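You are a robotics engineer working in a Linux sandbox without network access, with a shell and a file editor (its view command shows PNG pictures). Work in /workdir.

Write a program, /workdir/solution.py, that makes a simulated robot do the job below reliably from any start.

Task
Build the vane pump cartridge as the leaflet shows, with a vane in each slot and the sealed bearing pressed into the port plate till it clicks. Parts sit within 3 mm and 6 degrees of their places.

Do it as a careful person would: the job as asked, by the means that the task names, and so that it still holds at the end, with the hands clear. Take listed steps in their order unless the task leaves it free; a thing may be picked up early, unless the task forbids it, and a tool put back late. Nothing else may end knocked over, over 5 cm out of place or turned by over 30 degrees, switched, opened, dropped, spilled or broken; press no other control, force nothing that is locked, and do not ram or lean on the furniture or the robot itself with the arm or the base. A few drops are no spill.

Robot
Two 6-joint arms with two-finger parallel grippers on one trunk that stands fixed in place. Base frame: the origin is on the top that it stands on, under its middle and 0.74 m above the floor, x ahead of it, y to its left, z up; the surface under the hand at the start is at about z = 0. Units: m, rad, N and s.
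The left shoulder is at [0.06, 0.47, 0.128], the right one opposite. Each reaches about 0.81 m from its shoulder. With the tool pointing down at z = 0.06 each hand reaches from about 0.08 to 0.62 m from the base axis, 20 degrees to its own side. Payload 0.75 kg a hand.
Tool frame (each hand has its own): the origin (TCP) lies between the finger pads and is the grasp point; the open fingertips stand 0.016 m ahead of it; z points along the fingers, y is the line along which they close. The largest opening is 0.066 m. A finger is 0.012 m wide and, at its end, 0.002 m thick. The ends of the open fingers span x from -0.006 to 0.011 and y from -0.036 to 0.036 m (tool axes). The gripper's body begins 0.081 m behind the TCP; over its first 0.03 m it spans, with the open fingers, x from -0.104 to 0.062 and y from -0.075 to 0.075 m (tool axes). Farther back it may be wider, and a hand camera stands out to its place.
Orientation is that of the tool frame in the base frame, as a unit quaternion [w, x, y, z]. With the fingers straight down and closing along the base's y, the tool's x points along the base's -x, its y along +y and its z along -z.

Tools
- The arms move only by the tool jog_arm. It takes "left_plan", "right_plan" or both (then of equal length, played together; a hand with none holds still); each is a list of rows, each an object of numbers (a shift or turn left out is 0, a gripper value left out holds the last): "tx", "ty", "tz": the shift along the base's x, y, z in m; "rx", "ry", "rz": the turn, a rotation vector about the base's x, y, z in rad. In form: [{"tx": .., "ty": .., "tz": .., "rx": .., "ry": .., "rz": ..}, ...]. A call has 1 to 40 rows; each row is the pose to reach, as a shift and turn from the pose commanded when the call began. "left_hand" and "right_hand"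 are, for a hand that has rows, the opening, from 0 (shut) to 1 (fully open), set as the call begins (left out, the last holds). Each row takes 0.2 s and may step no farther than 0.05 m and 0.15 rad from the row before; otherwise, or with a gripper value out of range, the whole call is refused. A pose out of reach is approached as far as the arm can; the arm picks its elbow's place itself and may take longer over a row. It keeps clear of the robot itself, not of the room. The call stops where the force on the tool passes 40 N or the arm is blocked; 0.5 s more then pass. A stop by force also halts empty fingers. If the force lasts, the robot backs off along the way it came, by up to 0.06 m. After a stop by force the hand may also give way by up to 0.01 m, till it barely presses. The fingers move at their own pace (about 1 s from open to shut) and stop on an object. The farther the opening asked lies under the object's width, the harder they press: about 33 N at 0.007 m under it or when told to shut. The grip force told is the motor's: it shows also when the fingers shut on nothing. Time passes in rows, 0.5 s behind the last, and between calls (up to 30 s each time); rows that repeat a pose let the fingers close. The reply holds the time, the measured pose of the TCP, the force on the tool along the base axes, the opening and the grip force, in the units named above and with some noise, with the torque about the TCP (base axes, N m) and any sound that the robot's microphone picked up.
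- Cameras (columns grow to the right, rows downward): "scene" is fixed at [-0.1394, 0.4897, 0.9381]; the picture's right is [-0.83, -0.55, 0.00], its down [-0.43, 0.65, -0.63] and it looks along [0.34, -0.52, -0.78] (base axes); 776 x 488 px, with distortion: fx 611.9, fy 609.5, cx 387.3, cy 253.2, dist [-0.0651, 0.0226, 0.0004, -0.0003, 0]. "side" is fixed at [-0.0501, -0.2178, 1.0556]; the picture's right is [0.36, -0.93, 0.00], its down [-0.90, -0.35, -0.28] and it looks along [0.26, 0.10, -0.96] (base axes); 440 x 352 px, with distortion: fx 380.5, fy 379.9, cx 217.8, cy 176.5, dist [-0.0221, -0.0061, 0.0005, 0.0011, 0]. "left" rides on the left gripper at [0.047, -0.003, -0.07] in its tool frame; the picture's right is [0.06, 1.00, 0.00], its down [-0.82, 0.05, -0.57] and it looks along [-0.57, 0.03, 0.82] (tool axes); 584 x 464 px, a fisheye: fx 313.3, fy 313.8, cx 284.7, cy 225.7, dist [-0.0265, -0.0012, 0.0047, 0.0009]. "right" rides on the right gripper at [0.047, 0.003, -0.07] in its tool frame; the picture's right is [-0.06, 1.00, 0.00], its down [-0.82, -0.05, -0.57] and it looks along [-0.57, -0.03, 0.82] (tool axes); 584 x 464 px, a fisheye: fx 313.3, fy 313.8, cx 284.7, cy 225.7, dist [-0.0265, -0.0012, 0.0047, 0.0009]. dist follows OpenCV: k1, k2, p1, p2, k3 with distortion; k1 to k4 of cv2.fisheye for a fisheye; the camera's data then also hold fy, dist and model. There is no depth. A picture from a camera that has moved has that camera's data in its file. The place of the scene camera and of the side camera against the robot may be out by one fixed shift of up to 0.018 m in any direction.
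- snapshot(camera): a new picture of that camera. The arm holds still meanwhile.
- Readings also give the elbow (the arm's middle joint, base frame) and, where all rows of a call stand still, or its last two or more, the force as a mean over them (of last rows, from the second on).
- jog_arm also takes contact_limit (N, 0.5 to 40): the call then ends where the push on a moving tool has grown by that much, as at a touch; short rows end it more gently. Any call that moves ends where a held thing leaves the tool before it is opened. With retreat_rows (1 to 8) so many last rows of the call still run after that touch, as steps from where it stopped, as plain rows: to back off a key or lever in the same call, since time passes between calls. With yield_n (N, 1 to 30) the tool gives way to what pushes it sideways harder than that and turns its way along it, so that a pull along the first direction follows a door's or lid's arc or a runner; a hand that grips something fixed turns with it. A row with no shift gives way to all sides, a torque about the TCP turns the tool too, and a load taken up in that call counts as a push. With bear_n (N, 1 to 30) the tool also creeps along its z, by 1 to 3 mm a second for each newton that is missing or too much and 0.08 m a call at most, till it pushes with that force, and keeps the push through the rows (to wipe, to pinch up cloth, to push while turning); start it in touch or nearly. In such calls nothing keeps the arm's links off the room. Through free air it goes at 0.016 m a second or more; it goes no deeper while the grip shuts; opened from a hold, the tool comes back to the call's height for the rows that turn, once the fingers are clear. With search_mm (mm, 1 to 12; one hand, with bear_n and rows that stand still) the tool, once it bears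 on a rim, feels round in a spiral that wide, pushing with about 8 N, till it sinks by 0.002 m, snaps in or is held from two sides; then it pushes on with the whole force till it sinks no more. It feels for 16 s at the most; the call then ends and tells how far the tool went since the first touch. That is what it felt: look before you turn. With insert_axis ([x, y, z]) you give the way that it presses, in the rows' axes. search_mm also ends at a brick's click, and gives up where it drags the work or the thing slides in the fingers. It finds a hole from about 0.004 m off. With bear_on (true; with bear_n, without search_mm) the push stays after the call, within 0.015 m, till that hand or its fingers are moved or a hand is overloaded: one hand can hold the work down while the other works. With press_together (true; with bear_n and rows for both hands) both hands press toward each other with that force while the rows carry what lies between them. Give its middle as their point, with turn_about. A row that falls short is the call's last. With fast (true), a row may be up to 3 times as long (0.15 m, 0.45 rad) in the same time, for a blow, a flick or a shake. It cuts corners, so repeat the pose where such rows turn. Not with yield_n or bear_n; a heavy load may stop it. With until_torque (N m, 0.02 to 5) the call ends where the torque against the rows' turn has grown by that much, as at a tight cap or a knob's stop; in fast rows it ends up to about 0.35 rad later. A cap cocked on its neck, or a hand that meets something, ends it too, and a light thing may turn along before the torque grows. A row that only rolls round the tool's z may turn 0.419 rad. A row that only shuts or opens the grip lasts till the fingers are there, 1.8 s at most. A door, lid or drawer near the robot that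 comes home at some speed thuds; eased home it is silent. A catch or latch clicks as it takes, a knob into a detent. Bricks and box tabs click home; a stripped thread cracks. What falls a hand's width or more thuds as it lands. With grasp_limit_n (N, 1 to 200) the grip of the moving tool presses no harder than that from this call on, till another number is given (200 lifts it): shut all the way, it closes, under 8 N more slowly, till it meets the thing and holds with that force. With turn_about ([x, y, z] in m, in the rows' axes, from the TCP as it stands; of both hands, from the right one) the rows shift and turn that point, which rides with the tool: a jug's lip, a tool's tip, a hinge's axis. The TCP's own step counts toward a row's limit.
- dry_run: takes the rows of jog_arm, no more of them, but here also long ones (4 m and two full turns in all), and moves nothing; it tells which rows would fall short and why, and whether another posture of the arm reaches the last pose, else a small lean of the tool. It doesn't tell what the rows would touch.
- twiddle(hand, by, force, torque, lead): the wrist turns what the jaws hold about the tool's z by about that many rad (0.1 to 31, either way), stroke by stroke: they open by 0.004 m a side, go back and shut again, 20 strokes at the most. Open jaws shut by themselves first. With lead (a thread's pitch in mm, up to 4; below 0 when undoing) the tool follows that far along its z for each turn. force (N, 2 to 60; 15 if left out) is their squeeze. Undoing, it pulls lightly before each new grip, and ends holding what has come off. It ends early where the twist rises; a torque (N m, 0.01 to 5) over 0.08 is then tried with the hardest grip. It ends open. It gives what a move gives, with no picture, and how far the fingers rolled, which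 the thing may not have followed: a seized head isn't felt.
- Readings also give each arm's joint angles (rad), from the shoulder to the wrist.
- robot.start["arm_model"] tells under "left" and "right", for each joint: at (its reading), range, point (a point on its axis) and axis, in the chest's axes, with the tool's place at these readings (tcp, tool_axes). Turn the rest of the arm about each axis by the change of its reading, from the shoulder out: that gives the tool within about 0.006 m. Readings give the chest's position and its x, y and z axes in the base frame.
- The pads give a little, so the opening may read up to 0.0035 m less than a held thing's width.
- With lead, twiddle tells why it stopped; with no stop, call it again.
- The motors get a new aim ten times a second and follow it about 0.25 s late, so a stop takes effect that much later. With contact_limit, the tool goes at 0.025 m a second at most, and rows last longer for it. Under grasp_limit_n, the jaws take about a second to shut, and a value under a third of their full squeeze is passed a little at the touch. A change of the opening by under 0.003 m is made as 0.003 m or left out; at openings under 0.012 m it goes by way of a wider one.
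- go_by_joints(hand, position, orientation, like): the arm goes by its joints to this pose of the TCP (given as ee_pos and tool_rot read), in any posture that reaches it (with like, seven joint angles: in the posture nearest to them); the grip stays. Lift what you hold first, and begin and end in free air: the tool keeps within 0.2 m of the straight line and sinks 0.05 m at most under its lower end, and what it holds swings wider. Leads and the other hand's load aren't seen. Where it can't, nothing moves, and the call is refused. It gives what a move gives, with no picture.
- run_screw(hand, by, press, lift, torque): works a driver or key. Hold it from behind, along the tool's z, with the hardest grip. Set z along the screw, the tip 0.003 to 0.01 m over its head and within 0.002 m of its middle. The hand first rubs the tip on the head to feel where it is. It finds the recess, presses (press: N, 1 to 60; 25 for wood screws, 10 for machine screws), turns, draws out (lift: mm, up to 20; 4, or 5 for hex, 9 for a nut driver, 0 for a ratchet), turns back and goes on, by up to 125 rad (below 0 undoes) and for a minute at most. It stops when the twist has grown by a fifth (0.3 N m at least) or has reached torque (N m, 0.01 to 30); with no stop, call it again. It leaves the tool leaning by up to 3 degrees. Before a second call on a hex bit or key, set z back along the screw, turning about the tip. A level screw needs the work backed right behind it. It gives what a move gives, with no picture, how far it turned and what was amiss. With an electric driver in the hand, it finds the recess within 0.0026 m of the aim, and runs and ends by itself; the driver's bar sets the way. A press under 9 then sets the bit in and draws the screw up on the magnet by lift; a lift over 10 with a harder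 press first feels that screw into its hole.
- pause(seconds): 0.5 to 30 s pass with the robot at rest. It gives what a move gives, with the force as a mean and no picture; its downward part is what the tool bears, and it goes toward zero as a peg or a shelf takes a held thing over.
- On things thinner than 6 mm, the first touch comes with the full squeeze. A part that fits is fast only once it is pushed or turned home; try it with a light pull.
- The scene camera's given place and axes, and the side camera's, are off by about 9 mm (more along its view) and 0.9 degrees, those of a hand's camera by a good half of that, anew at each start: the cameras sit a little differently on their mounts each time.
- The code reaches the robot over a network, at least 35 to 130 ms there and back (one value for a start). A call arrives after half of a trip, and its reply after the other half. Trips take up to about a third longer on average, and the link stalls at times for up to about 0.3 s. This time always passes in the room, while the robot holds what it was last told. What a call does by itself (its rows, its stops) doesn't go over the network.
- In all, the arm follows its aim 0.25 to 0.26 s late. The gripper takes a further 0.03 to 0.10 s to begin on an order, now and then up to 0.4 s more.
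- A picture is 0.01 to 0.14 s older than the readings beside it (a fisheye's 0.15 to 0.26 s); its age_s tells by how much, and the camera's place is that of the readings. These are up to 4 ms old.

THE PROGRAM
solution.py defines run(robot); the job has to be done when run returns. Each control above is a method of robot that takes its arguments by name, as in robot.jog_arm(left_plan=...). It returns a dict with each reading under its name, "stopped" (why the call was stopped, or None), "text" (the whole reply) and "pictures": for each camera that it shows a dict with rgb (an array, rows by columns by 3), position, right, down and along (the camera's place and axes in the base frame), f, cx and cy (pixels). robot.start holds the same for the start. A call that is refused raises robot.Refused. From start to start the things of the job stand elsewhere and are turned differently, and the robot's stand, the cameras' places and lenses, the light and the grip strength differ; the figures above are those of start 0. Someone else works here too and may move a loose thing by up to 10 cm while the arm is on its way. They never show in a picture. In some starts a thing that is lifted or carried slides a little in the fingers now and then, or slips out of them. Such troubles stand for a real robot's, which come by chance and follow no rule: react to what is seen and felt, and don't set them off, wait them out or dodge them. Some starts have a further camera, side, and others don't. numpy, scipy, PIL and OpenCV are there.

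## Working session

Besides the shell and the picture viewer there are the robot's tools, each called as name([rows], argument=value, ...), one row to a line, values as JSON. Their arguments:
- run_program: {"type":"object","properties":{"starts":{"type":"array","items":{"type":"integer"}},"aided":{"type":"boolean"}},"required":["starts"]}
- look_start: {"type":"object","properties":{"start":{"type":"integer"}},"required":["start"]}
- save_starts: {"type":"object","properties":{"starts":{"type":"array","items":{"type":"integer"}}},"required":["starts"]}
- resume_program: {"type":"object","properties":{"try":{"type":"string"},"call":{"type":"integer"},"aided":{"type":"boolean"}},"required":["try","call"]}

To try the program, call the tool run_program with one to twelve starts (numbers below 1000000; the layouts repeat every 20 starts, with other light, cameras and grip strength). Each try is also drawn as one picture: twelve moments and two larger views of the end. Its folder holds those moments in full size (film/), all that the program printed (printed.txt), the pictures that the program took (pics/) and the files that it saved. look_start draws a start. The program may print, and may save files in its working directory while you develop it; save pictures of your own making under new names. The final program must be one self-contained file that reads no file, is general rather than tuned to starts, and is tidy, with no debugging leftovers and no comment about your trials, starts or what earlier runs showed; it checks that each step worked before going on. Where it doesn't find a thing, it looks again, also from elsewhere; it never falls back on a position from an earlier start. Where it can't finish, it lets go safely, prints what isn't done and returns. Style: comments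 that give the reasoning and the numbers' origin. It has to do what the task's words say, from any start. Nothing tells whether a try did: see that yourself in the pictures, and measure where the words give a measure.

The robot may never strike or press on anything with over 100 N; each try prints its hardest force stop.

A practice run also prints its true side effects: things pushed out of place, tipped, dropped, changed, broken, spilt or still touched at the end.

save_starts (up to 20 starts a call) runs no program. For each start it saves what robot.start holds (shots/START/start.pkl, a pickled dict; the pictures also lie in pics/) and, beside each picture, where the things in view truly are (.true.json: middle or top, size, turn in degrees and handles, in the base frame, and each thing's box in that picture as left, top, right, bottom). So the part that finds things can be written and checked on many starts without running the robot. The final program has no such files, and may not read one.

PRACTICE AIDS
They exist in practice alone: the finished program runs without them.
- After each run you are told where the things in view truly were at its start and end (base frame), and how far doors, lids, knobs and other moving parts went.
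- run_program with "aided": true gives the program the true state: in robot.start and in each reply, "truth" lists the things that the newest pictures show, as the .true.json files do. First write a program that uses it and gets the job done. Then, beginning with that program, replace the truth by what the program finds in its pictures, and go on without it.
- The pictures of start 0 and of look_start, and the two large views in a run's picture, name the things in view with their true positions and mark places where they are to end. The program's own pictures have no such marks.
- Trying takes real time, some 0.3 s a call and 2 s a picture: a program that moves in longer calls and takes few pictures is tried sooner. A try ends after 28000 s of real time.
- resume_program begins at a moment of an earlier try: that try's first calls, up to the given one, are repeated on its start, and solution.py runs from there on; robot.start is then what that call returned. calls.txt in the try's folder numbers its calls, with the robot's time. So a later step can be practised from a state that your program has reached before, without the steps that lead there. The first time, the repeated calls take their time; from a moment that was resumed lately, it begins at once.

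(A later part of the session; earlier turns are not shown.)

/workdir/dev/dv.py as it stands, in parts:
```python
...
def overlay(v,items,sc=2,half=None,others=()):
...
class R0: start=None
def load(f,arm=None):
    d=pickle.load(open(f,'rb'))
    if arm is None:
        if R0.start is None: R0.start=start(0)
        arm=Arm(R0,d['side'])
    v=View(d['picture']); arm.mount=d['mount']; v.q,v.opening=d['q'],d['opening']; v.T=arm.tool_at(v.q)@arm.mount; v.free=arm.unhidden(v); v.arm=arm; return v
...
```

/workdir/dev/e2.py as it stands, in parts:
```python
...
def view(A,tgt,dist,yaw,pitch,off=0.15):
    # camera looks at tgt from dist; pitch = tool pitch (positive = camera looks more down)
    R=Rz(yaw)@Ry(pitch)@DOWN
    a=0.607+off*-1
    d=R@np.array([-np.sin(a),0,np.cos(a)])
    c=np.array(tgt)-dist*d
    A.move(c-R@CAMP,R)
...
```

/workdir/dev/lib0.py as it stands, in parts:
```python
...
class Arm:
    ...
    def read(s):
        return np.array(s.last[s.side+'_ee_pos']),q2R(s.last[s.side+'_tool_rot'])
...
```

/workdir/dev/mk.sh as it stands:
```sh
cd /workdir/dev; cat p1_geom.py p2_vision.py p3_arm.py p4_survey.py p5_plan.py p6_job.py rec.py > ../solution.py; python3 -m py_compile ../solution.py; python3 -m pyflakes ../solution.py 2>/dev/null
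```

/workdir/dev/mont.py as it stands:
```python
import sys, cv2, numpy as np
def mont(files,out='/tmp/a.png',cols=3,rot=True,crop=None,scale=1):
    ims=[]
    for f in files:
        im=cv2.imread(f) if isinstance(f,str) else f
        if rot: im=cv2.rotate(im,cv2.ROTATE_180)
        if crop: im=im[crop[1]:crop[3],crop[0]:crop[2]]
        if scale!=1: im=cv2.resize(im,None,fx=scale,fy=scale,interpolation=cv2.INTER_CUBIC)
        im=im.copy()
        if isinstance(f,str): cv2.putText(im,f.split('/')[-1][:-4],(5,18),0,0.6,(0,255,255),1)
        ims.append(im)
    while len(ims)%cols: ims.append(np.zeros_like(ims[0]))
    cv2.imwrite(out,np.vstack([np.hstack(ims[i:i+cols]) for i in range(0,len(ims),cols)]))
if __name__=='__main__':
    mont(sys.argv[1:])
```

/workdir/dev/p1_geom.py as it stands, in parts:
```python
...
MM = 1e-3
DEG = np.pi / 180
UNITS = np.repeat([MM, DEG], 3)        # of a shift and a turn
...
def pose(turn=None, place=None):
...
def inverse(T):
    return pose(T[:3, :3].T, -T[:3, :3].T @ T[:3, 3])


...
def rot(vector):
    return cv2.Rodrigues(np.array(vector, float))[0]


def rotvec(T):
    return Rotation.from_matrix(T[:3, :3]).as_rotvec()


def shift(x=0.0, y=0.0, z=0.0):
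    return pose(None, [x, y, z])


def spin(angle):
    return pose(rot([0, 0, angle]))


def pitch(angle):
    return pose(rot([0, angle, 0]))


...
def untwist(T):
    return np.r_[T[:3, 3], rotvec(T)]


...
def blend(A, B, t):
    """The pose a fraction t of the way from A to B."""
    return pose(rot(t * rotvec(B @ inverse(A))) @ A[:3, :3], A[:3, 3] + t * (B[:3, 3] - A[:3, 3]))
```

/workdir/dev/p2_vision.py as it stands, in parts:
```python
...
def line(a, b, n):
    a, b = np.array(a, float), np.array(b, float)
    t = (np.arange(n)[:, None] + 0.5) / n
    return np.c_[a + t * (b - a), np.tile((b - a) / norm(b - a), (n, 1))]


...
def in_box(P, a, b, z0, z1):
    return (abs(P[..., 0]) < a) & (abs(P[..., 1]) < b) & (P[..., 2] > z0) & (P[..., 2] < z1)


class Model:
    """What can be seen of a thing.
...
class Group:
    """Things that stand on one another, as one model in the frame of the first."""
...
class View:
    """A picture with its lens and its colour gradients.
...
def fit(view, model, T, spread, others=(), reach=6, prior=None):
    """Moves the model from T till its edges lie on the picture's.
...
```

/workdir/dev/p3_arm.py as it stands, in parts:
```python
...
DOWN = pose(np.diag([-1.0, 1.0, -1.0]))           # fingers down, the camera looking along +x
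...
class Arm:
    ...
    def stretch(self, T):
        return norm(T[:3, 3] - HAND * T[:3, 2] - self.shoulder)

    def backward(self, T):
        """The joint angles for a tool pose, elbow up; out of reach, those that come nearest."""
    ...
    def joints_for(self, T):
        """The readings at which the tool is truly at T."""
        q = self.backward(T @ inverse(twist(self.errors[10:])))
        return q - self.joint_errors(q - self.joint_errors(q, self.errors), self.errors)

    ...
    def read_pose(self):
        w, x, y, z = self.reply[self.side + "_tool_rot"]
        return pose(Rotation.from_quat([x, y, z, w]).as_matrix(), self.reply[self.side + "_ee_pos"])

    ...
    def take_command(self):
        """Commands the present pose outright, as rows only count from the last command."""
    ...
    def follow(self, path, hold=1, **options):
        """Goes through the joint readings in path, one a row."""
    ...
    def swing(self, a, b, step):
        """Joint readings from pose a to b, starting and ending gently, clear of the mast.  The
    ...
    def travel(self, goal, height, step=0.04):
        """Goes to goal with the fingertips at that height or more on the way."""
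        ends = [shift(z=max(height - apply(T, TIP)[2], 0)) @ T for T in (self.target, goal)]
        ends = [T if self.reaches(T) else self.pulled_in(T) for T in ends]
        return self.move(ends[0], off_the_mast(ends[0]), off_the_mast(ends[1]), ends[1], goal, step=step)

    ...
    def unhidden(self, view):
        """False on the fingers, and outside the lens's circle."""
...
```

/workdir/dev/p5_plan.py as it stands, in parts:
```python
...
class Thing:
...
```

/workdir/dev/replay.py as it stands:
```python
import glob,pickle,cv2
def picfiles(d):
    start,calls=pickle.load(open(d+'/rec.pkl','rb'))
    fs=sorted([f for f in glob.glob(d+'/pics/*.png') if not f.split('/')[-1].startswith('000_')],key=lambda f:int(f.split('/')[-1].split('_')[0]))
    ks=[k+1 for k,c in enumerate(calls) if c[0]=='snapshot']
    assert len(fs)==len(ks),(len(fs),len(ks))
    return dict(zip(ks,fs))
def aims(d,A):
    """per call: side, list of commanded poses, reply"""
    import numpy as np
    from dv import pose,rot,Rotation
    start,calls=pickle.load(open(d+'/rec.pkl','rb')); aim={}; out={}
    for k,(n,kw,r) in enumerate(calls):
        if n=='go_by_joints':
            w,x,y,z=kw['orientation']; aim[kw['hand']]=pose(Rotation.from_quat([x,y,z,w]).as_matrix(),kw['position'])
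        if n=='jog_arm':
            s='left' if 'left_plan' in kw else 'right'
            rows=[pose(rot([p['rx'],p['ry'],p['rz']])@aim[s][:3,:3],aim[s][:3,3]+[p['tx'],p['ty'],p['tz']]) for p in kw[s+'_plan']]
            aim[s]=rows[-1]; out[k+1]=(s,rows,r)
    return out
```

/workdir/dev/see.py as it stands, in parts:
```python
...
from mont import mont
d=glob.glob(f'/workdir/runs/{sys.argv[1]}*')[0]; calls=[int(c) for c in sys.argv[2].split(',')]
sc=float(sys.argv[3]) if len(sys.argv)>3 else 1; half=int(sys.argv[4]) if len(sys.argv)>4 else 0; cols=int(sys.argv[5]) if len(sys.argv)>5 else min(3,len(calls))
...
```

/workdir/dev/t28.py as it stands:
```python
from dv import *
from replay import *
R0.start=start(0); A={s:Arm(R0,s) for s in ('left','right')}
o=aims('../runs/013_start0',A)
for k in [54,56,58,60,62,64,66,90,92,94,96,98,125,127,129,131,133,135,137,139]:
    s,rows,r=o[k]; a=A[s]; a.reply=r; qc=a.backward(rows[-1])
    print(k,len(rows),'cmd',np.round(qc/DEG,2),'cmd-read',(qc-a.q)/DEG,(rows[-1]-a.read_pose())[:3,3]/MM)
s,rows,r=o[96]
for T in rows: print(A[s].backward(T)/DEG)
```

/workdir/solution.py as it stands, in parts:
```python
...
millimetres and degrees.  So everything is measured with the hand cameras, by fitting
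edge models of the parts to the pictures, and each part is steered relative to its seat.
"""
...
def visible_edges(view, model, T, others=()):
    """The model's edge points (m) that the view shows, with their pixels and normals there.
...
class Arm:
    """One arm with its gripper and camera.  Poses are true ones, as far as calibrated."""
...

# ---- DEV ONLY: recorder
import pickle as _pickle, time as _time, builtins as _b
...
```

```bash
cd /workdir/dev; cat > rec.py <<'EOF'


# ---- DEV ONLY: recorder
import pickle as _pickle, time as _time, builtins as _b
np.set_printoptions(suppress=True, precision=2, linewidth=170)
_LOG = open('log.txt', 'w')
def log(*a):
    _b.print('[%d]' % len(_REC.calls), *a, file=_LOG, flush=True)
_SHOWN = []; _POSES = []
def _name(m):
    if isinstance(m, Group): return [(_name(k), T) for k, T in m.members]
    return next((k for k, v in globals().items() if v is m), '?')
def show(view, model, T, others=()):
    n = getattr(view, 'call', len(_REC.calls))
    _SHOWN.append((n, view.arm.side, visible_edges(view, model, T, others)[1].astype(np.float32)))
    _POSES.append(dict(call=n, side=view.arm.side, cam=view.T, mount=view.arm.mount, errors=view.arm.errors, q=view.q, opening=view.opening,
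                       model=_name(model), T=T, others=[(_name(m), W) for m, W in others]))
def _strip(r):
    r = dict(r)
    if 'pictures' in r:
        r['pictures'] = {c: {k: v for k, v in p.items() if k != 'rgb'} for c, p in r['pictures'].items()}
    return r
class _Recorder:
    def __init__(self, robot):
        self._r = robot; self.start = robot.start; self.Refused = robot.Refused; self.calls = []
    def __getattr__(self, name):
        def call(**kw):
            try:
                r = getattr(self._r, name)(**kw)
            except self.Refused as e:
                self.calls.append((name, kw, str(e))); log('REFUSED', name, e); raise
            self.calls.append((name, kw, _strip(r)))
            odd = [k for k in r if not k.startswith(('left_', 'right_', 'chest')) and k not in ('clock', 'stopped', 'text', 'pictures', 'truth')]
            if name != 'snapshot' and (r.get('stopped') or odd): log('NOTE', name, r.get('stopped'), [(k, r[k]) for k in odd])
            return r
        return call
_look = Arm.look
def _looked(self):
    v = _look(self); v.call = len(_REC.calls); return v
Arm.look = _looked
_run = run
def run(robot):
    global _REC
    _REC = _Recorder(robot)
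    t = _time.process_time()
    try:
        _run(_REC)
    finally:
        log('cpu', _time.process_time() - t)
        _pickle.dump((_strip(robot.start), _REC.calls), open('rec.pkl', 'wb')); _pickle.dump(_SHOWN, open('shown.pkl', 'wb')); _pickle.dump(_POSES, open('poses.pkl', 'wb'))
EOF
cat > rerun.py <<'EOF'
# usage: rerun.py RUN  -> replays that run's program offline with the new recorder, writes poses.pkl
import sys,glob,pickle,cv2,os,shutil
from replay import picfiles
d=glob.glob(f'/workdir/runs/{sys.argv[1]}*')[0]
src=open(d+'/solution.py').read().split('# ---- DEV ONLY')[0]+open('/workdir/dev/rec.py').read()
start,calls=pickle.load(open(d+'/rec.pkl','rb')); PF=picfiles(d)
rgb=lambda f: cv2.imread(f)[...,::-1].copy()
for c in start['pictures']: start['pictures'][c]['rgb']=rgb(d+f'/pics/000_{c}.png')
class Fake:
    class Refused(Exception): pass
    def __init__(s): s.start=start; s.k=0
    def __getattr__(s,name):
        def call(**kw):
            n,_,r=calls[s.k]; s.k+=1; assert n==name,(s.k,n,name)
            if isinstance(r,str): raise s.Refused(r)
            if n=='snapshot': r['pictures'][kw['camera']]['rgb']=rgb(PF[s.k])
            return r
        return call
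os.makedirs('/tmp/rr',exist_ok=True); os.chdir('/tmp/rr'); G={}
exec(compile(src,'sol','exec'),G)
try: G['run'](Fake())
except Exception as e: print('ended',repr(e))
shutil.copy('poses.pkl',d)
EOF
time python3 rerun.py 013; tail -3 /tmp/rr/log.txt | cut -c1-200; python3 -c "
import pickle
s,c=pickle.load(open('../runs/013_start0/rec.pkl','rb'))
print(c[140][2]['text'][:900]); print(list(c[140][2]))"
```

```text
ended AssertionError((287, 'jog_arm', 'snapshot'))
[285]  pick off [-1.46 -0.61  1.24  0.05  4.93 -0.43]
[286] NOTE jog_arm None [("right joints allow a turn about the tool's z of", [1.047, -4.887])]
[286] cpu 55.928022649
clock: 319.2
left_ee_pos: [0.3036, 0.4696, 0.2682]
left_tool_rot: [0.008, -0.033, 0.999, -0.002]
left_force: [-0.6, 0.2, 1.0]
left_ft_torque: [0.01, -0.01, 0.08]
left_grip_width: 0.0324
left_grip_force: 0.1
left_joint angles: [0.0, -0.384, 0.0, 1.822, 0.003, 1.688, 0.065]
left_elbow: [0.003, 0.4701, 0.429]
right_ee_pos: [0.2357, -0.0187, 0.1076]
right_tool_rot: [0.05, -0.678, 0.728, 0.087]
right_force: [1.1, -0.1, 19.4]
right_ft_torque: [-0.27, 0.12, 0.1]
right_grip_width: 0.004
right_grip_force: 33.0
right_joint angles: [1.148, 0.37, 0.0, 1.482, 0.134, 1.134, -0.398]
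right_elbow: [0.1271, -0.321, 0.3859]
right joints allow a turn about the tool's z of: [3.316, -2.618]
chest position: [0.0001, -0.0, 0.128]
chest axes: [[1.0, 0.0, 0.0001], [0.0, 1.0, 0.0], [-0.0001, 0.0, 1.0]]
['stopped', 'text', 'clock', 'left_ee_pos', 'left_tool_rot', 'left_force', 'left_ft_torque', 'left_grip_width', 'left_grip_force', 'left_joint angles', 'left_elbow', 'right_ee_pos', 'right_tool_rot', 'right_force', 'right_ft_torque', 'right_grip_width', 'right_grip_force', 'right_joint angles', 'right_elbow', "right joints allow a turn about the tool's z of", 'chest position', 'chest axes', 'pictures']
real	0m55.881s
user	0m56.122s
sys	0m0.531s
```

```bash
cd /workdir/dev; sed -i "s/and k not in ('clock'/and 'joints allow' not in k and k not in ('clock'/" rec.py
cat >> dv.py <<'EOF'
from replay import picfiles
class Run:
    def __init__(s,name):
        s.d=glob.glob(f'/workdir/runs/{name}*')[0]; s.start,s.calls=pickle.load(open(s.d+'/rec.pkl','rb')); s.PF=picfiles(s.d); s.poses=pickle.load(open(s.d+'/poses.pkl','rb'))
        if R0.start is None: R0.start=start(0)
    def view(s,call):
        e=next(p for p in s.poses if p['call']==call); pic=dict(s.calls[call-1][2]['pictures'][e['side']]); pic['rgb']=cv2.imread(s.PF[call])[...,::-1].copy()
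        v=View(pic); a=Arm(R0,e['side']); a.mount,a.errors=e['mount'],e['errors']; v.arm,v.q,v.opening,v.T,v.call=a,e['q'],e['opening'],e['cam'],call; v.free=a.unhidden(v); return v
    def items(s,call): return [(s.model(p['model']),p['T'],[(s.model(m),W) for m,W in p['others'] if m!='?']) for p in s.poses if p['call']==call]
    def model(s,m):
        if isinstance(m,str): return globals()[m]
        return Group([Thing('',globals()[k],T) for k,T in m])
EOF
cat >> NOTES.md.tmp <<'EOF'
EOF
rm NOTES.md.tmp
cat > t29.py <<'EOF'
from dv import *
R=Run('013')
def vane(p):
    L,T,H,c=p['L'],p['T'],p['H'],p['c']; k=0.3*c
    faces=[line((x*(L/2-c),y*T/2,c),(x*(L/2-c),y*T/2,H-c),16) for x in (1,-1) for y in (1,-1)]+[line((c-L/2,y*T/2,z),(L/2-c,y*T/2,z),9) for y in (1,-1) for z in (c,H-c)]
    ends=[line((x*(L/2-k),1-T/2,z),(x*(L/2-k),T/2-1,z),6) for x in (1,-1) for z in (k,H-k)]
    return Model(top=faces+ends,solid=lambda P: in_box(P,L/2-c-.1,T/2-.05,c+.1,H-c-.1))
for calls in ([122,159,197],):
    views=[R.view(c) for c in calls]; poses=[R.items(c)[0][1] for c in calls]
    for c,v,T in zip(calls,views,poses):
        print(c,untwist(inverse(v.T@inverse(v.arm.mount))@T)/UNITS)
    m=vane(dict(L=14,T=4.7,H=24,c=1.0))
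    ims=[]
    for c,v,T in zip(calls,views,poses):
        f=fit(v,m,T,(1.5,1.5,1.5,2,2,2),reach=6); print(f.score,untwist(inverse(T)@f.T)/UNITS)
        ims.append(overlay(v,[(m,f.T)],sc=5,half=45))
    for c in (116,118,155):
        v=R.view(c); _,T,o=R.items(c)[0]; f=fit(v,m,T,(1.5,1.5,1.5,2,2,2),o,reach=6); print(f.score,untwist(inverse(T)@f.T)/UNITS)
        ims.append(overlay(v,[(m,f.T)],sc=5,half=45,others=o))
    mont([(255*(i/255.)**.7).astype(np.uint8) for i in ims],cols=3)
EOF
python3 t29.py
```

```text
122 [   6.34    0.06   29.65 -177.86   -1.91   15.25]
159 [   6.48    0.14   30.42 -177.86   -1.64   23.42]
197 [   5.89    0.13   30.68 -177.92   -1.52   15.35]
0.8414908442767024 [ 1.4  -0.02  1.45  0.18 -1.4  -0.01]
0.8556972660800003 [-0.29  0.02 -1.06 -0.42  1.89  0.28]
0.9149181900149799 [ 1.39 -0.03  1.47  0.22 -1.1   0.04]
0.6848045716299682 [0.37 0.57 1.08 1.54 0.37 0.32]
0.6303910495309044 [0.29 0.1  0.95 0.28 0.15 0.49]
0.6317483617696156 [0.19 0.05 0.77 0.07 0.44 0.41]
```

View /tmp/a.png

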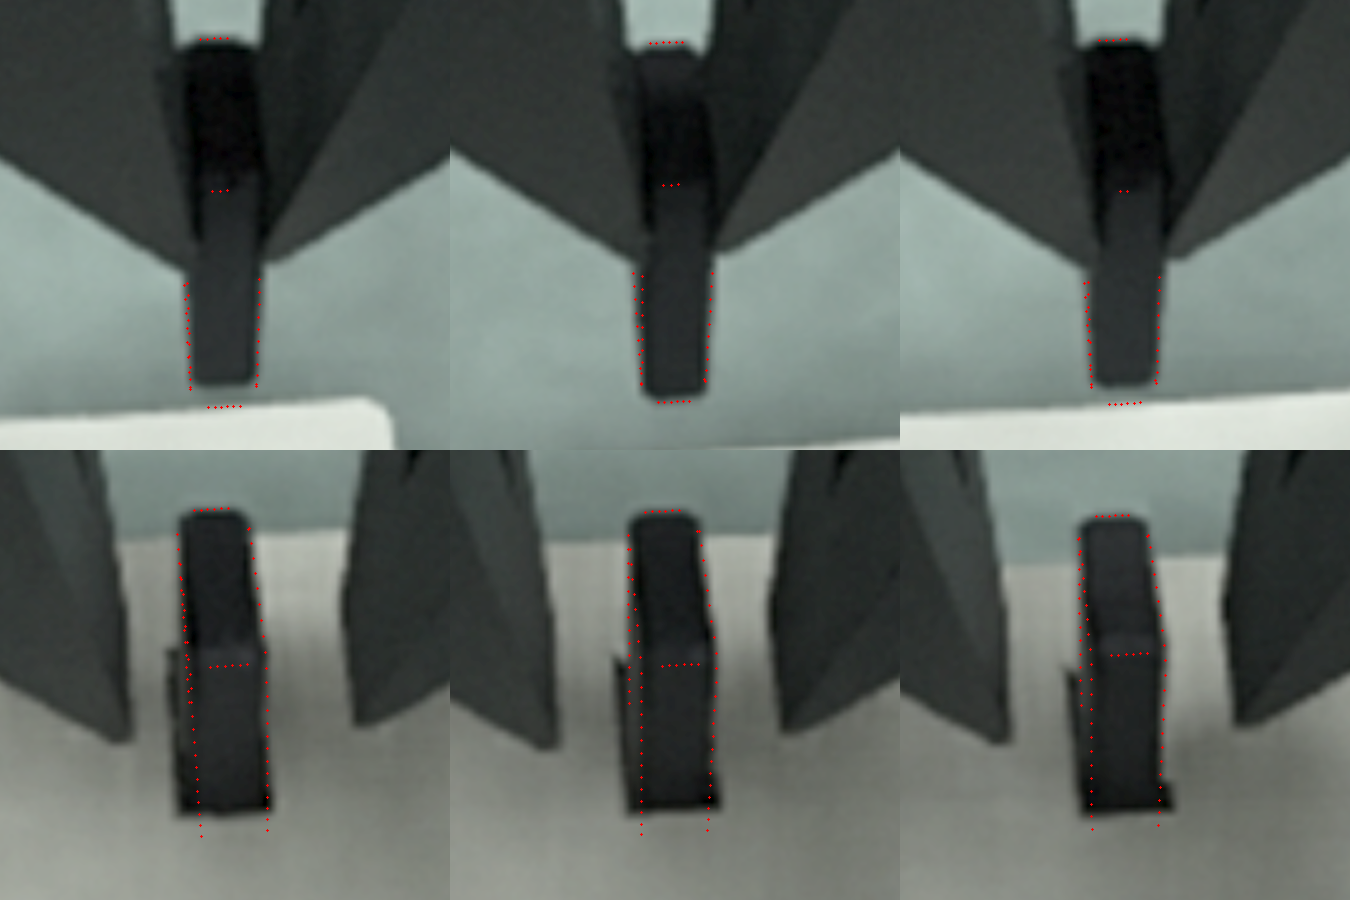

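```bash
cd /workdir/dev; python3 -c "
import pickle,cv2,numpy as np
from mont import mont
ims=[]
for k in range(6):
    d=pickle.load(open(f'../runs/003_start0/vane{k}.pkl','rb'))
    if k==0: print(d.keys() if isinstance(d,dict) else type(d))
    p=d['pictures']['right'] if 'pictures' in d else d.get('picture',d)
    im=p['rgb'][...,::-1]; ims.append((255*(im/255.)**.7).astype(np.uint8))
mont(ims,cols=3)
im=cv2.imread('/tmp/a.png'); k=1400/im.shape[1]; cv2.imwrite('/tmp/a.png',cv2.resize(im,None,fx=k,fy=k,interpolation=cv2.INTER_AREA))
"
```

```text
dict_keys(['stopped', 'text', 'taken', 'truth', 'pictures'])
```

View /tmp/a.png

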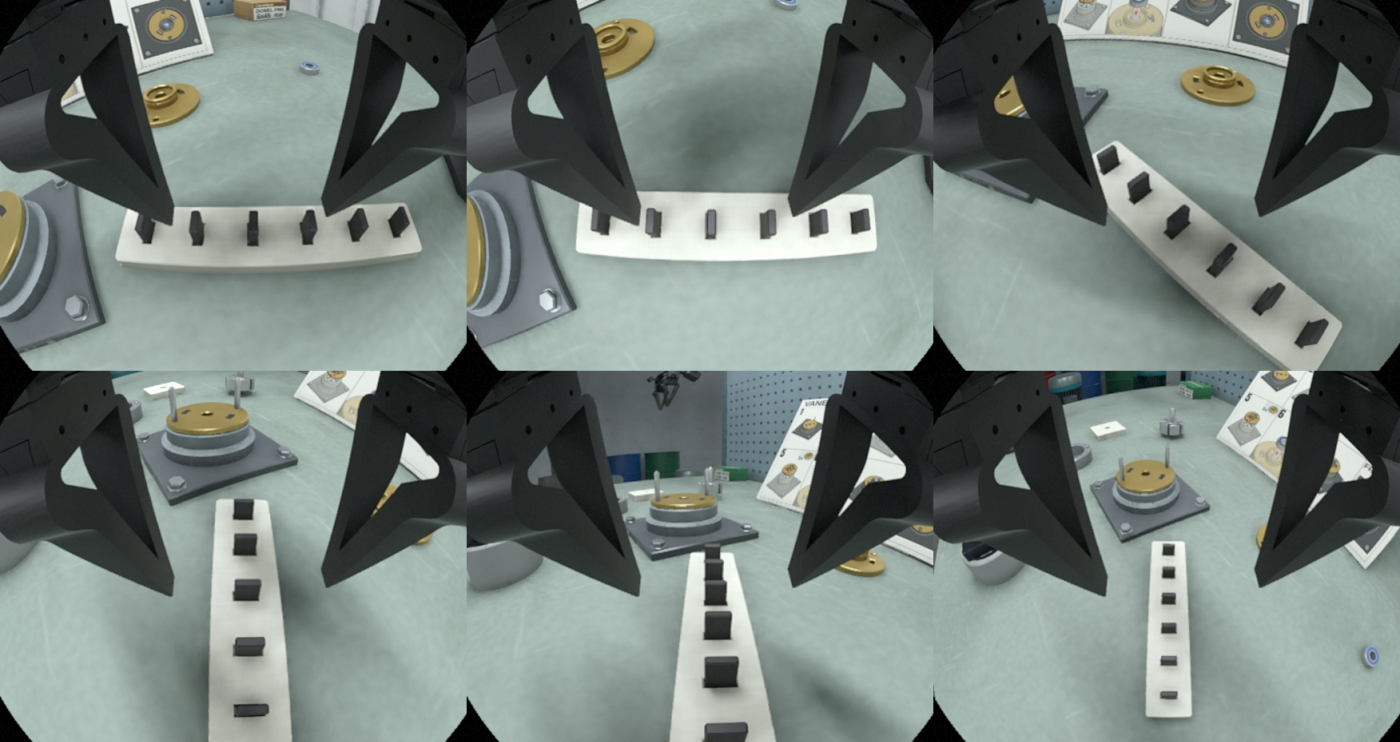

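```bash
cd /workdir/dev; python3 -c "
import pickle,cv2,numpy as np
from mont import mont
ims=[]
for k,(x,y) in [(4,(722,672)),(3,(249,647)),(3,(250,710)),(1,(711,224)),(2,(1221,260)),(0,(252,228))]:
    d=pickle.load(open(f'../runs/003_start0/vane{k}.pkl','rb')); im=d['pictures']['right']['rgb'][::-1,::-1,::-1]
    s=1752/1400; u=int(x*s)-584*(k%3); v=int(y*s)-464*(k//3)
    c=im[v-32:v+32,u-32:u+32]; c=(255*(c/255.)**.55).astype(np.uint8); ims.append(cv2.resize(c,None,fx=7,fy=7,interpolation=cv2.INTER_CUBIC))
mont(ims,cols=3,rot=False)
"
```

```text
(no output)
```

View /tmp/a.png

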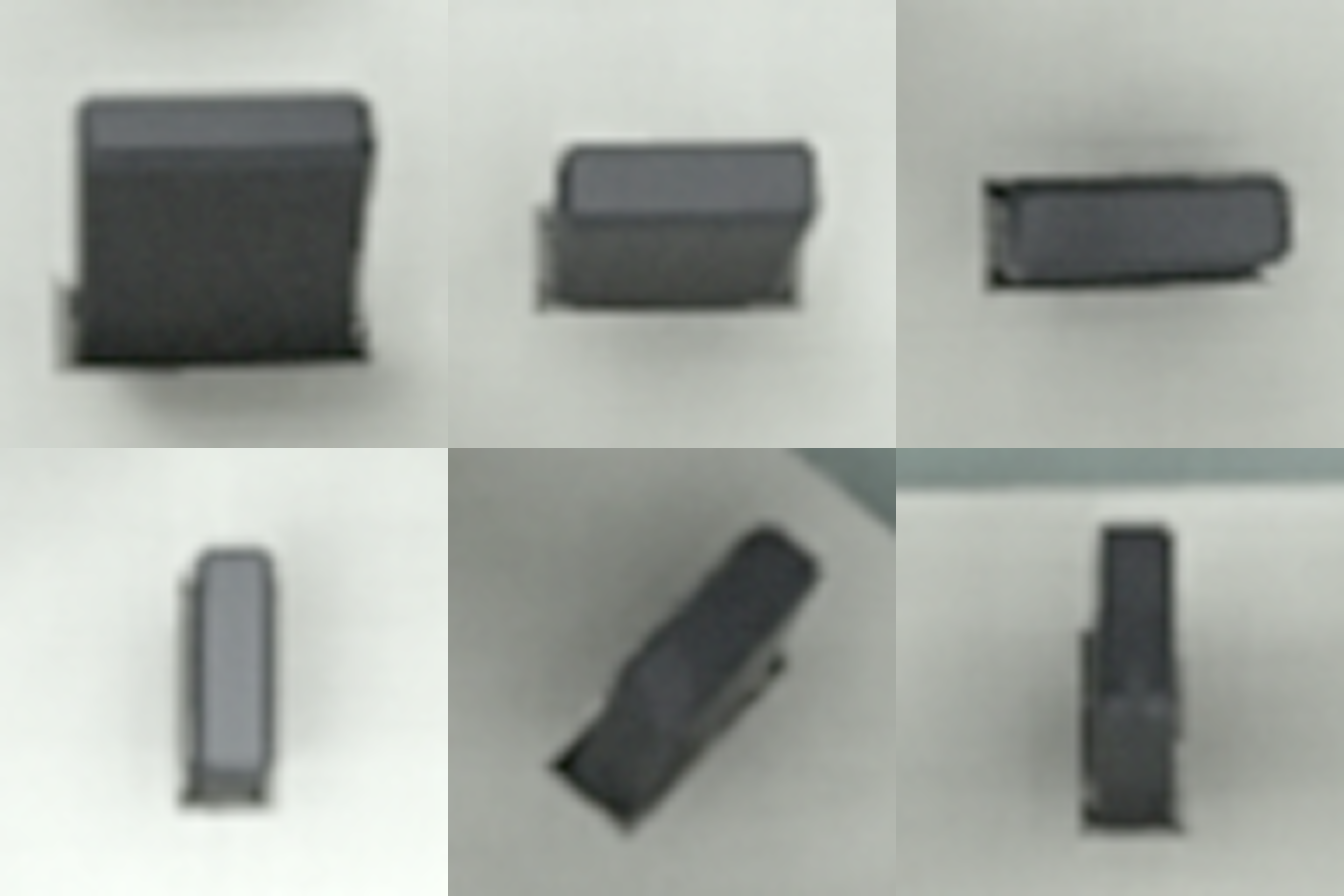

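```bash
cd /workdir/dev; python3 t28.py | head -20 | cut -c1-170; grep -n "" ../runs/013_start0/calls.txt | sed -n '1,3p;56,58p' | cut -c1-200
```

```text
54 18 cmd [  68.65   22.69   79.63    0.63   75.8  -106.57] cmd-read [ 0.28 -1.05 -0.1   0.25 -0.37  0.22] [-2.16 -3.02  9.11]
56 17 cmd [  67.18   23.19   79.27    3.68   76.37 -109.5 ] cmd-read [ 0.16 -0.82 -0.42  0.33 -0.08 -0.31] [-1.3  -3.2   8.93]
58 17 cmd [  66.66   23.56   78.56    4.5    77.1  -110.44] cmd-read [ 0.18 -1.07 -0.14  0.37 -0.31 -0.59] [-1.67 -2.9   9.58]
60 17 cmd [  66.7    23.27   78.88    4.51   76.89 -110.83] cmd-read [ 0.12 -0.67 -0.48  0.32 -0.09 -0.58] [-0.83 -3.3   8.03]
62 17 cmd [  66.56   23.69   78.46    4.75   77.17 -111.1 ] cmd-read [ 0.28 -1.02 -0.21  0.41 -0.31 -0.41] [-2.47 -3.6   9.54]
64 17 cmd [  66.63   23.26   78.98    4.7    76.67 -111.22] cmd-read [ 0.22 -0.63 -0.63  0.35 -0.08 -0.18] [-1.38 -4.25  8.48]
66 17 cmd [  66.57   23.69   78.42    4.86   77.14 -110.91] cmd-read [ 0.29 -0.71 -0.53  0.28 -0.09 -0.28] [-1.88 -3.96  8.63]
90 15 cmd [ 69.91  29.26  65.2    0.08  84.46 149.42] cmd-read [ 0.23 -0.66 -0.77  0.11  0.1   0.28] [-1.35 -3.33  9.79]
92 18 cmd [ 69.91  29.12  67.    -0.22  82.16 149.45] cmd-read [ 0.18 -0.81 -0.32  0.08 -0.09  0.23] [-1.12 -2.18  8.77]
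94 18 cmd [ 69.84  28.91  67.25  -0.33  82.24 149.71] cmd-read [ 0.18 -0.44 -1.28  0.09  0.58  0.12] [-0.6  -3.74 10.52]
96 19 cmd [ 69.78  29.23  66.34  -0.16  82.91 149.57] cmd-read [ 0.21 -0.48 -0.85 -0.04  0.49  0.37] [-0.98 -2.21  8.63]
98 18 cmd [ 69.87  29.25  66.56  -0.37  82.87 149.72] cmd-read [ 0.23 -0.75 -0.38 -0.11 -0.15  0.43] [-0.79 -2.53  8.6 ]
125 15 cmd [ 65.51  20.7   83.33   8.76  67.83 -26.43] cmd-read [ 0.18 -0.42  0.11  0.37 -0.47 -0.38] [-1.92  2.09  3.27]
127 21 cmd [ 65.42  20.99  85.08   9.06  65.52 -25.39] cmd-read [ 0.09 -0.25  0.03 -0.   -0.31 -0.02] [-0.18  1.15  2.06]
129 22 cmd [ 64.84  21.36  84.57   9.87  66.35 -25.8 ] cmd-read [ 0.26 -0.29  0.   -0.07 -0.46 -0.11] [-1.05  2.19  2.6 ]
131 22 cmd [ 64.76  21.38  84.46   9.77  66.29 -26.34] cmd-read [ 0.38 -0.33  0.2  -0.12 -0.26 -0.06] [-2.58  0.99  1.73]
133 22 cmd [ 65.22  21.22  84.81   9.53  65.83 -24.9 ] cmd-read [ 0.19 -0.13  0.1  -0.09 -0.41  0.09] [-0.74  1.25  0.62]
135 21 cmd [ 64.81  21.55  84.61  10.12  65.99 -25.62] cmd-read [ 0.24 -0.23  0.47 -0.02 -1.02 -0.05] [-1.07  1.85 -0.16]
137 21 cmd [ 64.78  21.5   84.87   9.97  65.41 -25.37] cmd-read [ 0.26  0.13  0.25  0.02 -0.25 -0.11] [-2.19  0.45 -2.35]
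139 22 cmd [ 65.99  21.75  84.42   7.65  65.9  -22.84] cmd-read [ 0.19  0.07  0.48 -0.11 -0.41 -0.01] [-1.5  -0.46 -3.08]
1:1 0.8 s go_by_joints
2:2 2.8 s jog_arm
3:3 2.8 s snapshot
56:56 148.1 s jog_arm
57:57 148.2 s snapshot
58:58 152.2 s jog_arm
```

```bash
cd /workdir/dev; cat > e11.py <<'EOF'

def run(robot):
    import pickle
    rng=np.random.default_rng(1); out=[]
    arms=[Arm(robot,s) for s in ('right','left')]
    for a in arms:
        a.take_command(); a.travel(shift(0.3,a.shoulder[1],0.27)@DOWN,0.2)
    a=arms[0]
    for name,T0 in (('mid',shift(0.235,-0.02,0.14)@spin(90*DEG)@pitch(-10*DEG)@DOWN),('far',shift(0.25,0.02,0.14)@spin(40*DEG)@pitch(-10*DEG)@DOWN)):
        a.travel(shift(z=.03)@T0,0.15); log(name,a.stretch(T0))
        for mode in ('A','slow','joints','fastrows','nohook'):
            for k in range(11):
                d=np.zeros(6) if k<4 else rng.normal(size=6)*np.r_[.7,.7,.7,.15,.15,.15]*UNITS
                T=pose(rot(d[3:])@T0[:3,:3],T0[:3,3]+d[:3])
                top,here=shift(z=0.028)@T,a.target
                up=shift(z=max(top[2,3]-here[2,3],0))@here
                q=a.joints_for(top)
                hook=[q-t*np.array([1.0,0,0,0.6,0,1.5])*DEG for t in (1,1,0.5,0,0)]
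                if mode=='nohook': hook=[q,q]
                path=a.swing(here,up,0.015) if up[2,3]>here[2,3] else []
                n={'slow':14,'fastrows':3}.get(mode,7)
                a.follow(path+hook+[a.joints_for(blend(top,T,(i+1)/n)) for i in range(n)],hold=2)
                r1=a.q
                if mode=='joints':
                    x,y,z,w=Rotation.from_matrix(a.aim[:3,:3]).as_quat()
                    a.reply=robot.go_by_joints(hand='right',position=[float(v) for v in a.aim[:3,3]],orientation=[float(v) for v in (w,x,y,z)],like=a.reply['right_joint angles'])
                out.append((name,mode,k,T,a.aim,a.read_pose(),a.wanted,a.backward(a.aim),a.q,r1))
    pickle.dump(out,open('land.pkl','wb'))
EOF
cat > mke.sh <<'EOF'
cd /workdir/dev; cat p1_geom.py p2_vision.py p3_arm.py p4_survey.py p5_plan.py p6_job.py $1 rec.py > ../solution.py; python3 -m py_compile ../solution.py
EOF
sh mke.sh e11.py
```

```text
(no output)
```

run_program(starts=[0])

```text
start 0: the program ran to its end; ended at 465 s after 138 calls; force stops 0; side effects: none; picture: runs/014_start0/film.png
truly, at the start (base frame, m): cam ring middle [0.161, 0.188, 0.012], turned 87.0 degrees; slotted rotor middle [0.391, 0.188, 0.036], turned 44.0 degrees; carbon vane middle [0.204, -0.12, 0.016], turned -30.0 degrees; carbon vane middle [0.188, -0.148, 0.016], turned -30.0 degrees; carbon vane middle [0.172, -0.175, 0.016], turned -30.0 degrees; carbon vane middle [0.156, -0.203, 0.016], turned -30.0 degrees; carbon vane middle [0.14, -0.231, 0.016], turned -30.0 degrees; carbon vane middle [0.124, -0.258, 0.016], turned -30.0 degrees; port plate middle [0.358, -0.176, 0.01], turned 64.0 degrees; sealed bearing middle [0.343, -0.375, 0.005], turned -66.0 degrees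; rotor block middle [0.27, 0.285, 0.008], turned -90.0 degrees; vane rack middle [0.164, -0.189, 0.006], turned -120.0 degrees; vane sets carton middle [0.68, 0.51, 0.025], turned -94.0 degrees; leaflet middle [0.565, -0.081, 0.133], turned -92.0 degrees
truly, at the end (base frame, m): cam ring middle [0.161, 0.188, 0.012], turned 87.0 degrees; slotted rotor middle [0.391, 0.188, 0.036], turned 44.0 degrees; carbon vane middle [0.204, -0.12, 0.016], turned -30.0 degrees; carbon vane middle [0.188, -0.148, 0.016], turned -30.0 degrees; carbon vane middle [0.172, -0.175, 0.016], turned -30.0 degrees; carbon vane middle [0.156, -0.203, 0.016], turned -30.0 degrees; carbon vane middle [0.14, -0.231, 0.016], turned -30.0 degrees; carbon vane middle [0.124, -0.258, 0.016], turned -30.0 degrees; port plate middle [0.358, -0.176, 0.01], turned 64.0 degrees; sealed bearing middle [0.343, -0.375, 0.005], turned -66.0 degrees; vane rack middle [0.164, -0.189, 0.006], turned -120.0 degrees; rotor block middle [0.27, 0.285, 0.008], turned -90.0 degrees; leaflet middle [0.565, -0.081, 0.133], turned -92.0 degrees
```

```bash
cd /workdir/dev; cat > t30.py <<'EOF'
from dv import *
import sys
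D=pickle.load(open(sys.argv[1],'rb'))
keys=[]
for d in D:
    if d[:2] not in keys: keys.append(d[:2])
for key in keys:
    S=[d for d in D if d[:2]==key]
    e=np.array([np.r_[(d[5]-d[3])[:3,3]/MM,rotvec(d[5]@inverse(d[3]))/DEG] for d in S]); j=np.array([(d[7]-d[8])/DEG for d in S])
    print(key,'mean',e[1:].mean(0)[:3],'same sd',e[1:4].std(0,ddof=1)[:3],'var sd',e[4:].std(0,ddof=1),'j sd',j[4:].std(0,ddof=1))
    if len(sys.argv)>2 and key[1]==sys.argv[2]:
        for d,x,y in zip(S,e,j): print('   ',x,y,(d[6]-S[0][6])/DEG)
EOF
python3 t30.py ../runs/014_start0/land.pkl A; head -3 ../runs/014_start0/log.txt
```

```text
('mid', 'A') mean [-1.36  0.99  0.72] same sd [0.61 0.25 0.5 ] var sd [0.53 0.3  0.69 0.12 0.09 0.12] j sd [0.04 0.13 0.15 0.09 0.17 0.13]
    [-0.8   1.1   0.6  -0.02  0.24  0.1 ] [ 0.27 -0.6   0.17 -0.06 -0.42 -0.25] [0. 0. 0. 0. 0. 0.]
    [-0.7   0.8   0.4   0.06 -0.02  0.24] [ 0.22 -0.45 -0.1   0.13 -0.12 -0.18] [0. 0. 0. 0. 0. 0.]
    [-1.9   0.3  -0.1   0.23  0.13  0.34] [ 0.2  -0.23 -0.56 -0.11  0.2  -0.03] [0. 0. 0. 0. 0. 0.]
    [-1.5   0.6   0.9   0.06 -0.02  0.24] [ 0.13 -0.33 -0.18  0.15 -0.15 -0.27] [0. 0. 0. 0. 0. 0.]
    [-1.84  1.12  1.47  0.09  0.17  0.2 ] [ 0.15 -0.41  0.04 -0.04 -0.34 -0.27] [-0.03  0.27 -0.48  0.06  0.45 -0.07]
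    [-1.62  1.49 -0.56  0.01  0.14  0.17] [ 0.13 -0.6  -0.05  0.03 -0.12 -0.32] [ 0.05  0.01 -0.07  0.03  0.02 -0.04]
    [-1.08  1.51  0.74  0.13 -0.03  0.29] [ 0.15 -0.49  0.02  0.12 -0.13 -0.2 ] [ 0.04 -0.1   0.23  0.03 -0.22  0.06]
    [-0.55  1.08  0.99 -0.06 -0.05  0.11] [ 0.18 -0.55  0.18  0.25 -0.39 -0.4 ] [-0.03  0.01 -0.02  0.2   0.14 -0.21]
    [-2.    0.82  1.52  0.21  0.05 -0.03] [ 0.1  -0.23 -0.24  0.07 -0.07 -0.56] [ 0.15 -0.33  0.52 -0.01 -0.13  0.12]
    [-0.88  0.78  0.96  0.08  0.06 -0.  ] [ 0.21 -0.41 -0.06  0.1  -0.21 -0.43] [-0.31 -0.17  0.35  0.3  -0.39 -0.5 ]
    [-1.54  1.35  0.88  0.28 -0.05  0.  ] [ 0.1  -0.31 -0.24  0.13  0.12 -0.52] [ 0.06 -0.3   0.44 -0.19 -0.24  0.19]
('mid', 'slow') mean [-1.49  1.13  0.38] same sd [0.06 0.15 0.44] var sd [0.69 0.41 0.61 0.13 0.04 0.11] j sd [0.06 0.11 0.18 0.07 0.15 0.11]
('mid', 'joints') mean [-0.89  0.82 -0.12] same sd [0.38 0.2  0.35] var sd [0.66 0.27 0.51 0.07 0.06 0.08] j sd [0.09 0.05 0.07 0.07 0.13 0.14]
('mid', 'fastrows') mean [-1.32  0.46  0.61] same sd [0.57 0.42 0.53] var sd [0.46 0.41 0.78 0.14 0.09 0.11] j sd [0.07 0.13 0.27 0.08 0.26 0.1 ]
('mid', 'nohook') mean [-0.29  0.11  0.24] same sd [0.38 0.26 0.12] var sd [1.01 0.47 0.38 0.11 0.11 0.19] j sd [0.25 0.12 0.16 0.08 0.16 0.13]
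('far', 'A') mean [-1.91  0.67 -0.01] same sd [0.1  0.81 1.82] var sd [0.94 0.68 1.81 0.26 0.09 0.15] j sd [0.1  0.17 0.41 0.06 0.32 0.09]
    [-2.3   1.9   1.5   0.19  0.18  0.17] [ 0.1  -0.58  0.21 -0.16 -0.32  0.3 ] [0. 0. 0. 0. 0. 0.]
    [-2.1   0.3  -1.5  -0.04  0.23 -0.21] [ 0.15 -0.52 -0.45 -0.08  0.01 -0.07] [0. 0. 0. 0. 0. 0.]
    [-1.9   1.8   1.1   0.21  0.2  -0.2 ] [ 0.13 -0.61  0.18 -0.14 -0.27 -0.03] [0. 0. 0. 0. 0. 0.]
    [-2.    0.5  -2.4   0.19  0.18  0.17] [ 0.18 -0.38 -0.87 -0.16  0.56  0.31] [0. 0. 0. 0. 0. 0.]
    [-2.25 -0.75 -3.53 -0.32  0.24 -0.06] [ 0.15 -0.52 -0.82 -0.02  0.13  0.07] [-0.03  0.    0.03 -0.07  0.06  0.15]
    [-2.79  0.84  0.83  0.36  0.03  0.2 ] [ 0.05 -0.27 -0.63 -0.07  0.31  0.23] [ 0.04 -0.07  0.17 -0.03 -0.13 -0.06]
    [-1.57  0.3   0.07  0.22  0.23 -0.14] [ 0.24 -0.33 -0.48 -0.19  0.11  0.1 ] [ 0.1  -0.02  0.14 -0.21 -0.1   0.05]
    [-2.5   0.92  1.85  0.35  0.08  0.  ] [ 0.09 -0.33 -0.34 -0.1   0.03  0.09] [ 0.1  -0.21  0.32 -0.1  -0.14  0.43]
    [-0.29  0.82  0.99 -0.11  0.23 -0.15] [ 0.32 -0.76  0.43 -0.11 -0.67  0.23] [ 0.01 -0.02  0.24 -0.1  -0.34  0.22]
    [-2.67  1.42  1.06  0.21  0.19  0.15] [ 0.08 -0.45 -0.1  -0.17 -0.13  0.25] [-0.08  0.23 -0.44  0.19  0.53 -0.05]
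    [-1.02  0.57  1.45  0.35  0.07 -0.18] [ 0.25 -0.39 -0.34 -0.08  0.08  0.06] [ 0.15 -0.03  0.11 -0.06 -0.12  0.18]
('far', 'slow') mean [-1.64  0.67  0.38] same sd [0.26 0.35 1.58] var sd [0.5  0.29 1.03 0.18 0.1  0.17] j sd [0.05 0.15 0.35 0.08 0.34 0.16]
('far', 'joints') mean [-2.04  0.65 -0.28] same sd [0.61 0.72 0.6 ] var sd [0.73 0.58 0.98 0.09 0.11 0.21] j sd [0.06 0.1  0.29 0.1  0.29 0.18]
('far', 'fastrows') mean [-1.77  0.81  0.94] same sd [1.14 0.68 1.35] var sd [0.69 0.74 1.22 0.24 0.05 0.17] j sd [0.08 0.16 0.28 0.08 0.28 0.12]
('far', 'nohook') mean [-2.91  1.27  1.14] same sd [0.15 0.21 1.12] var sd [0.52 0.63 0.58 0.15 0.18 0.16] j sd [0.13 0.18 0.39 0.11 0.31 0.21]
[5] mid 0.4966749186632809
[72] far 0.537616391556088
[138] cpu 1.405180406
```

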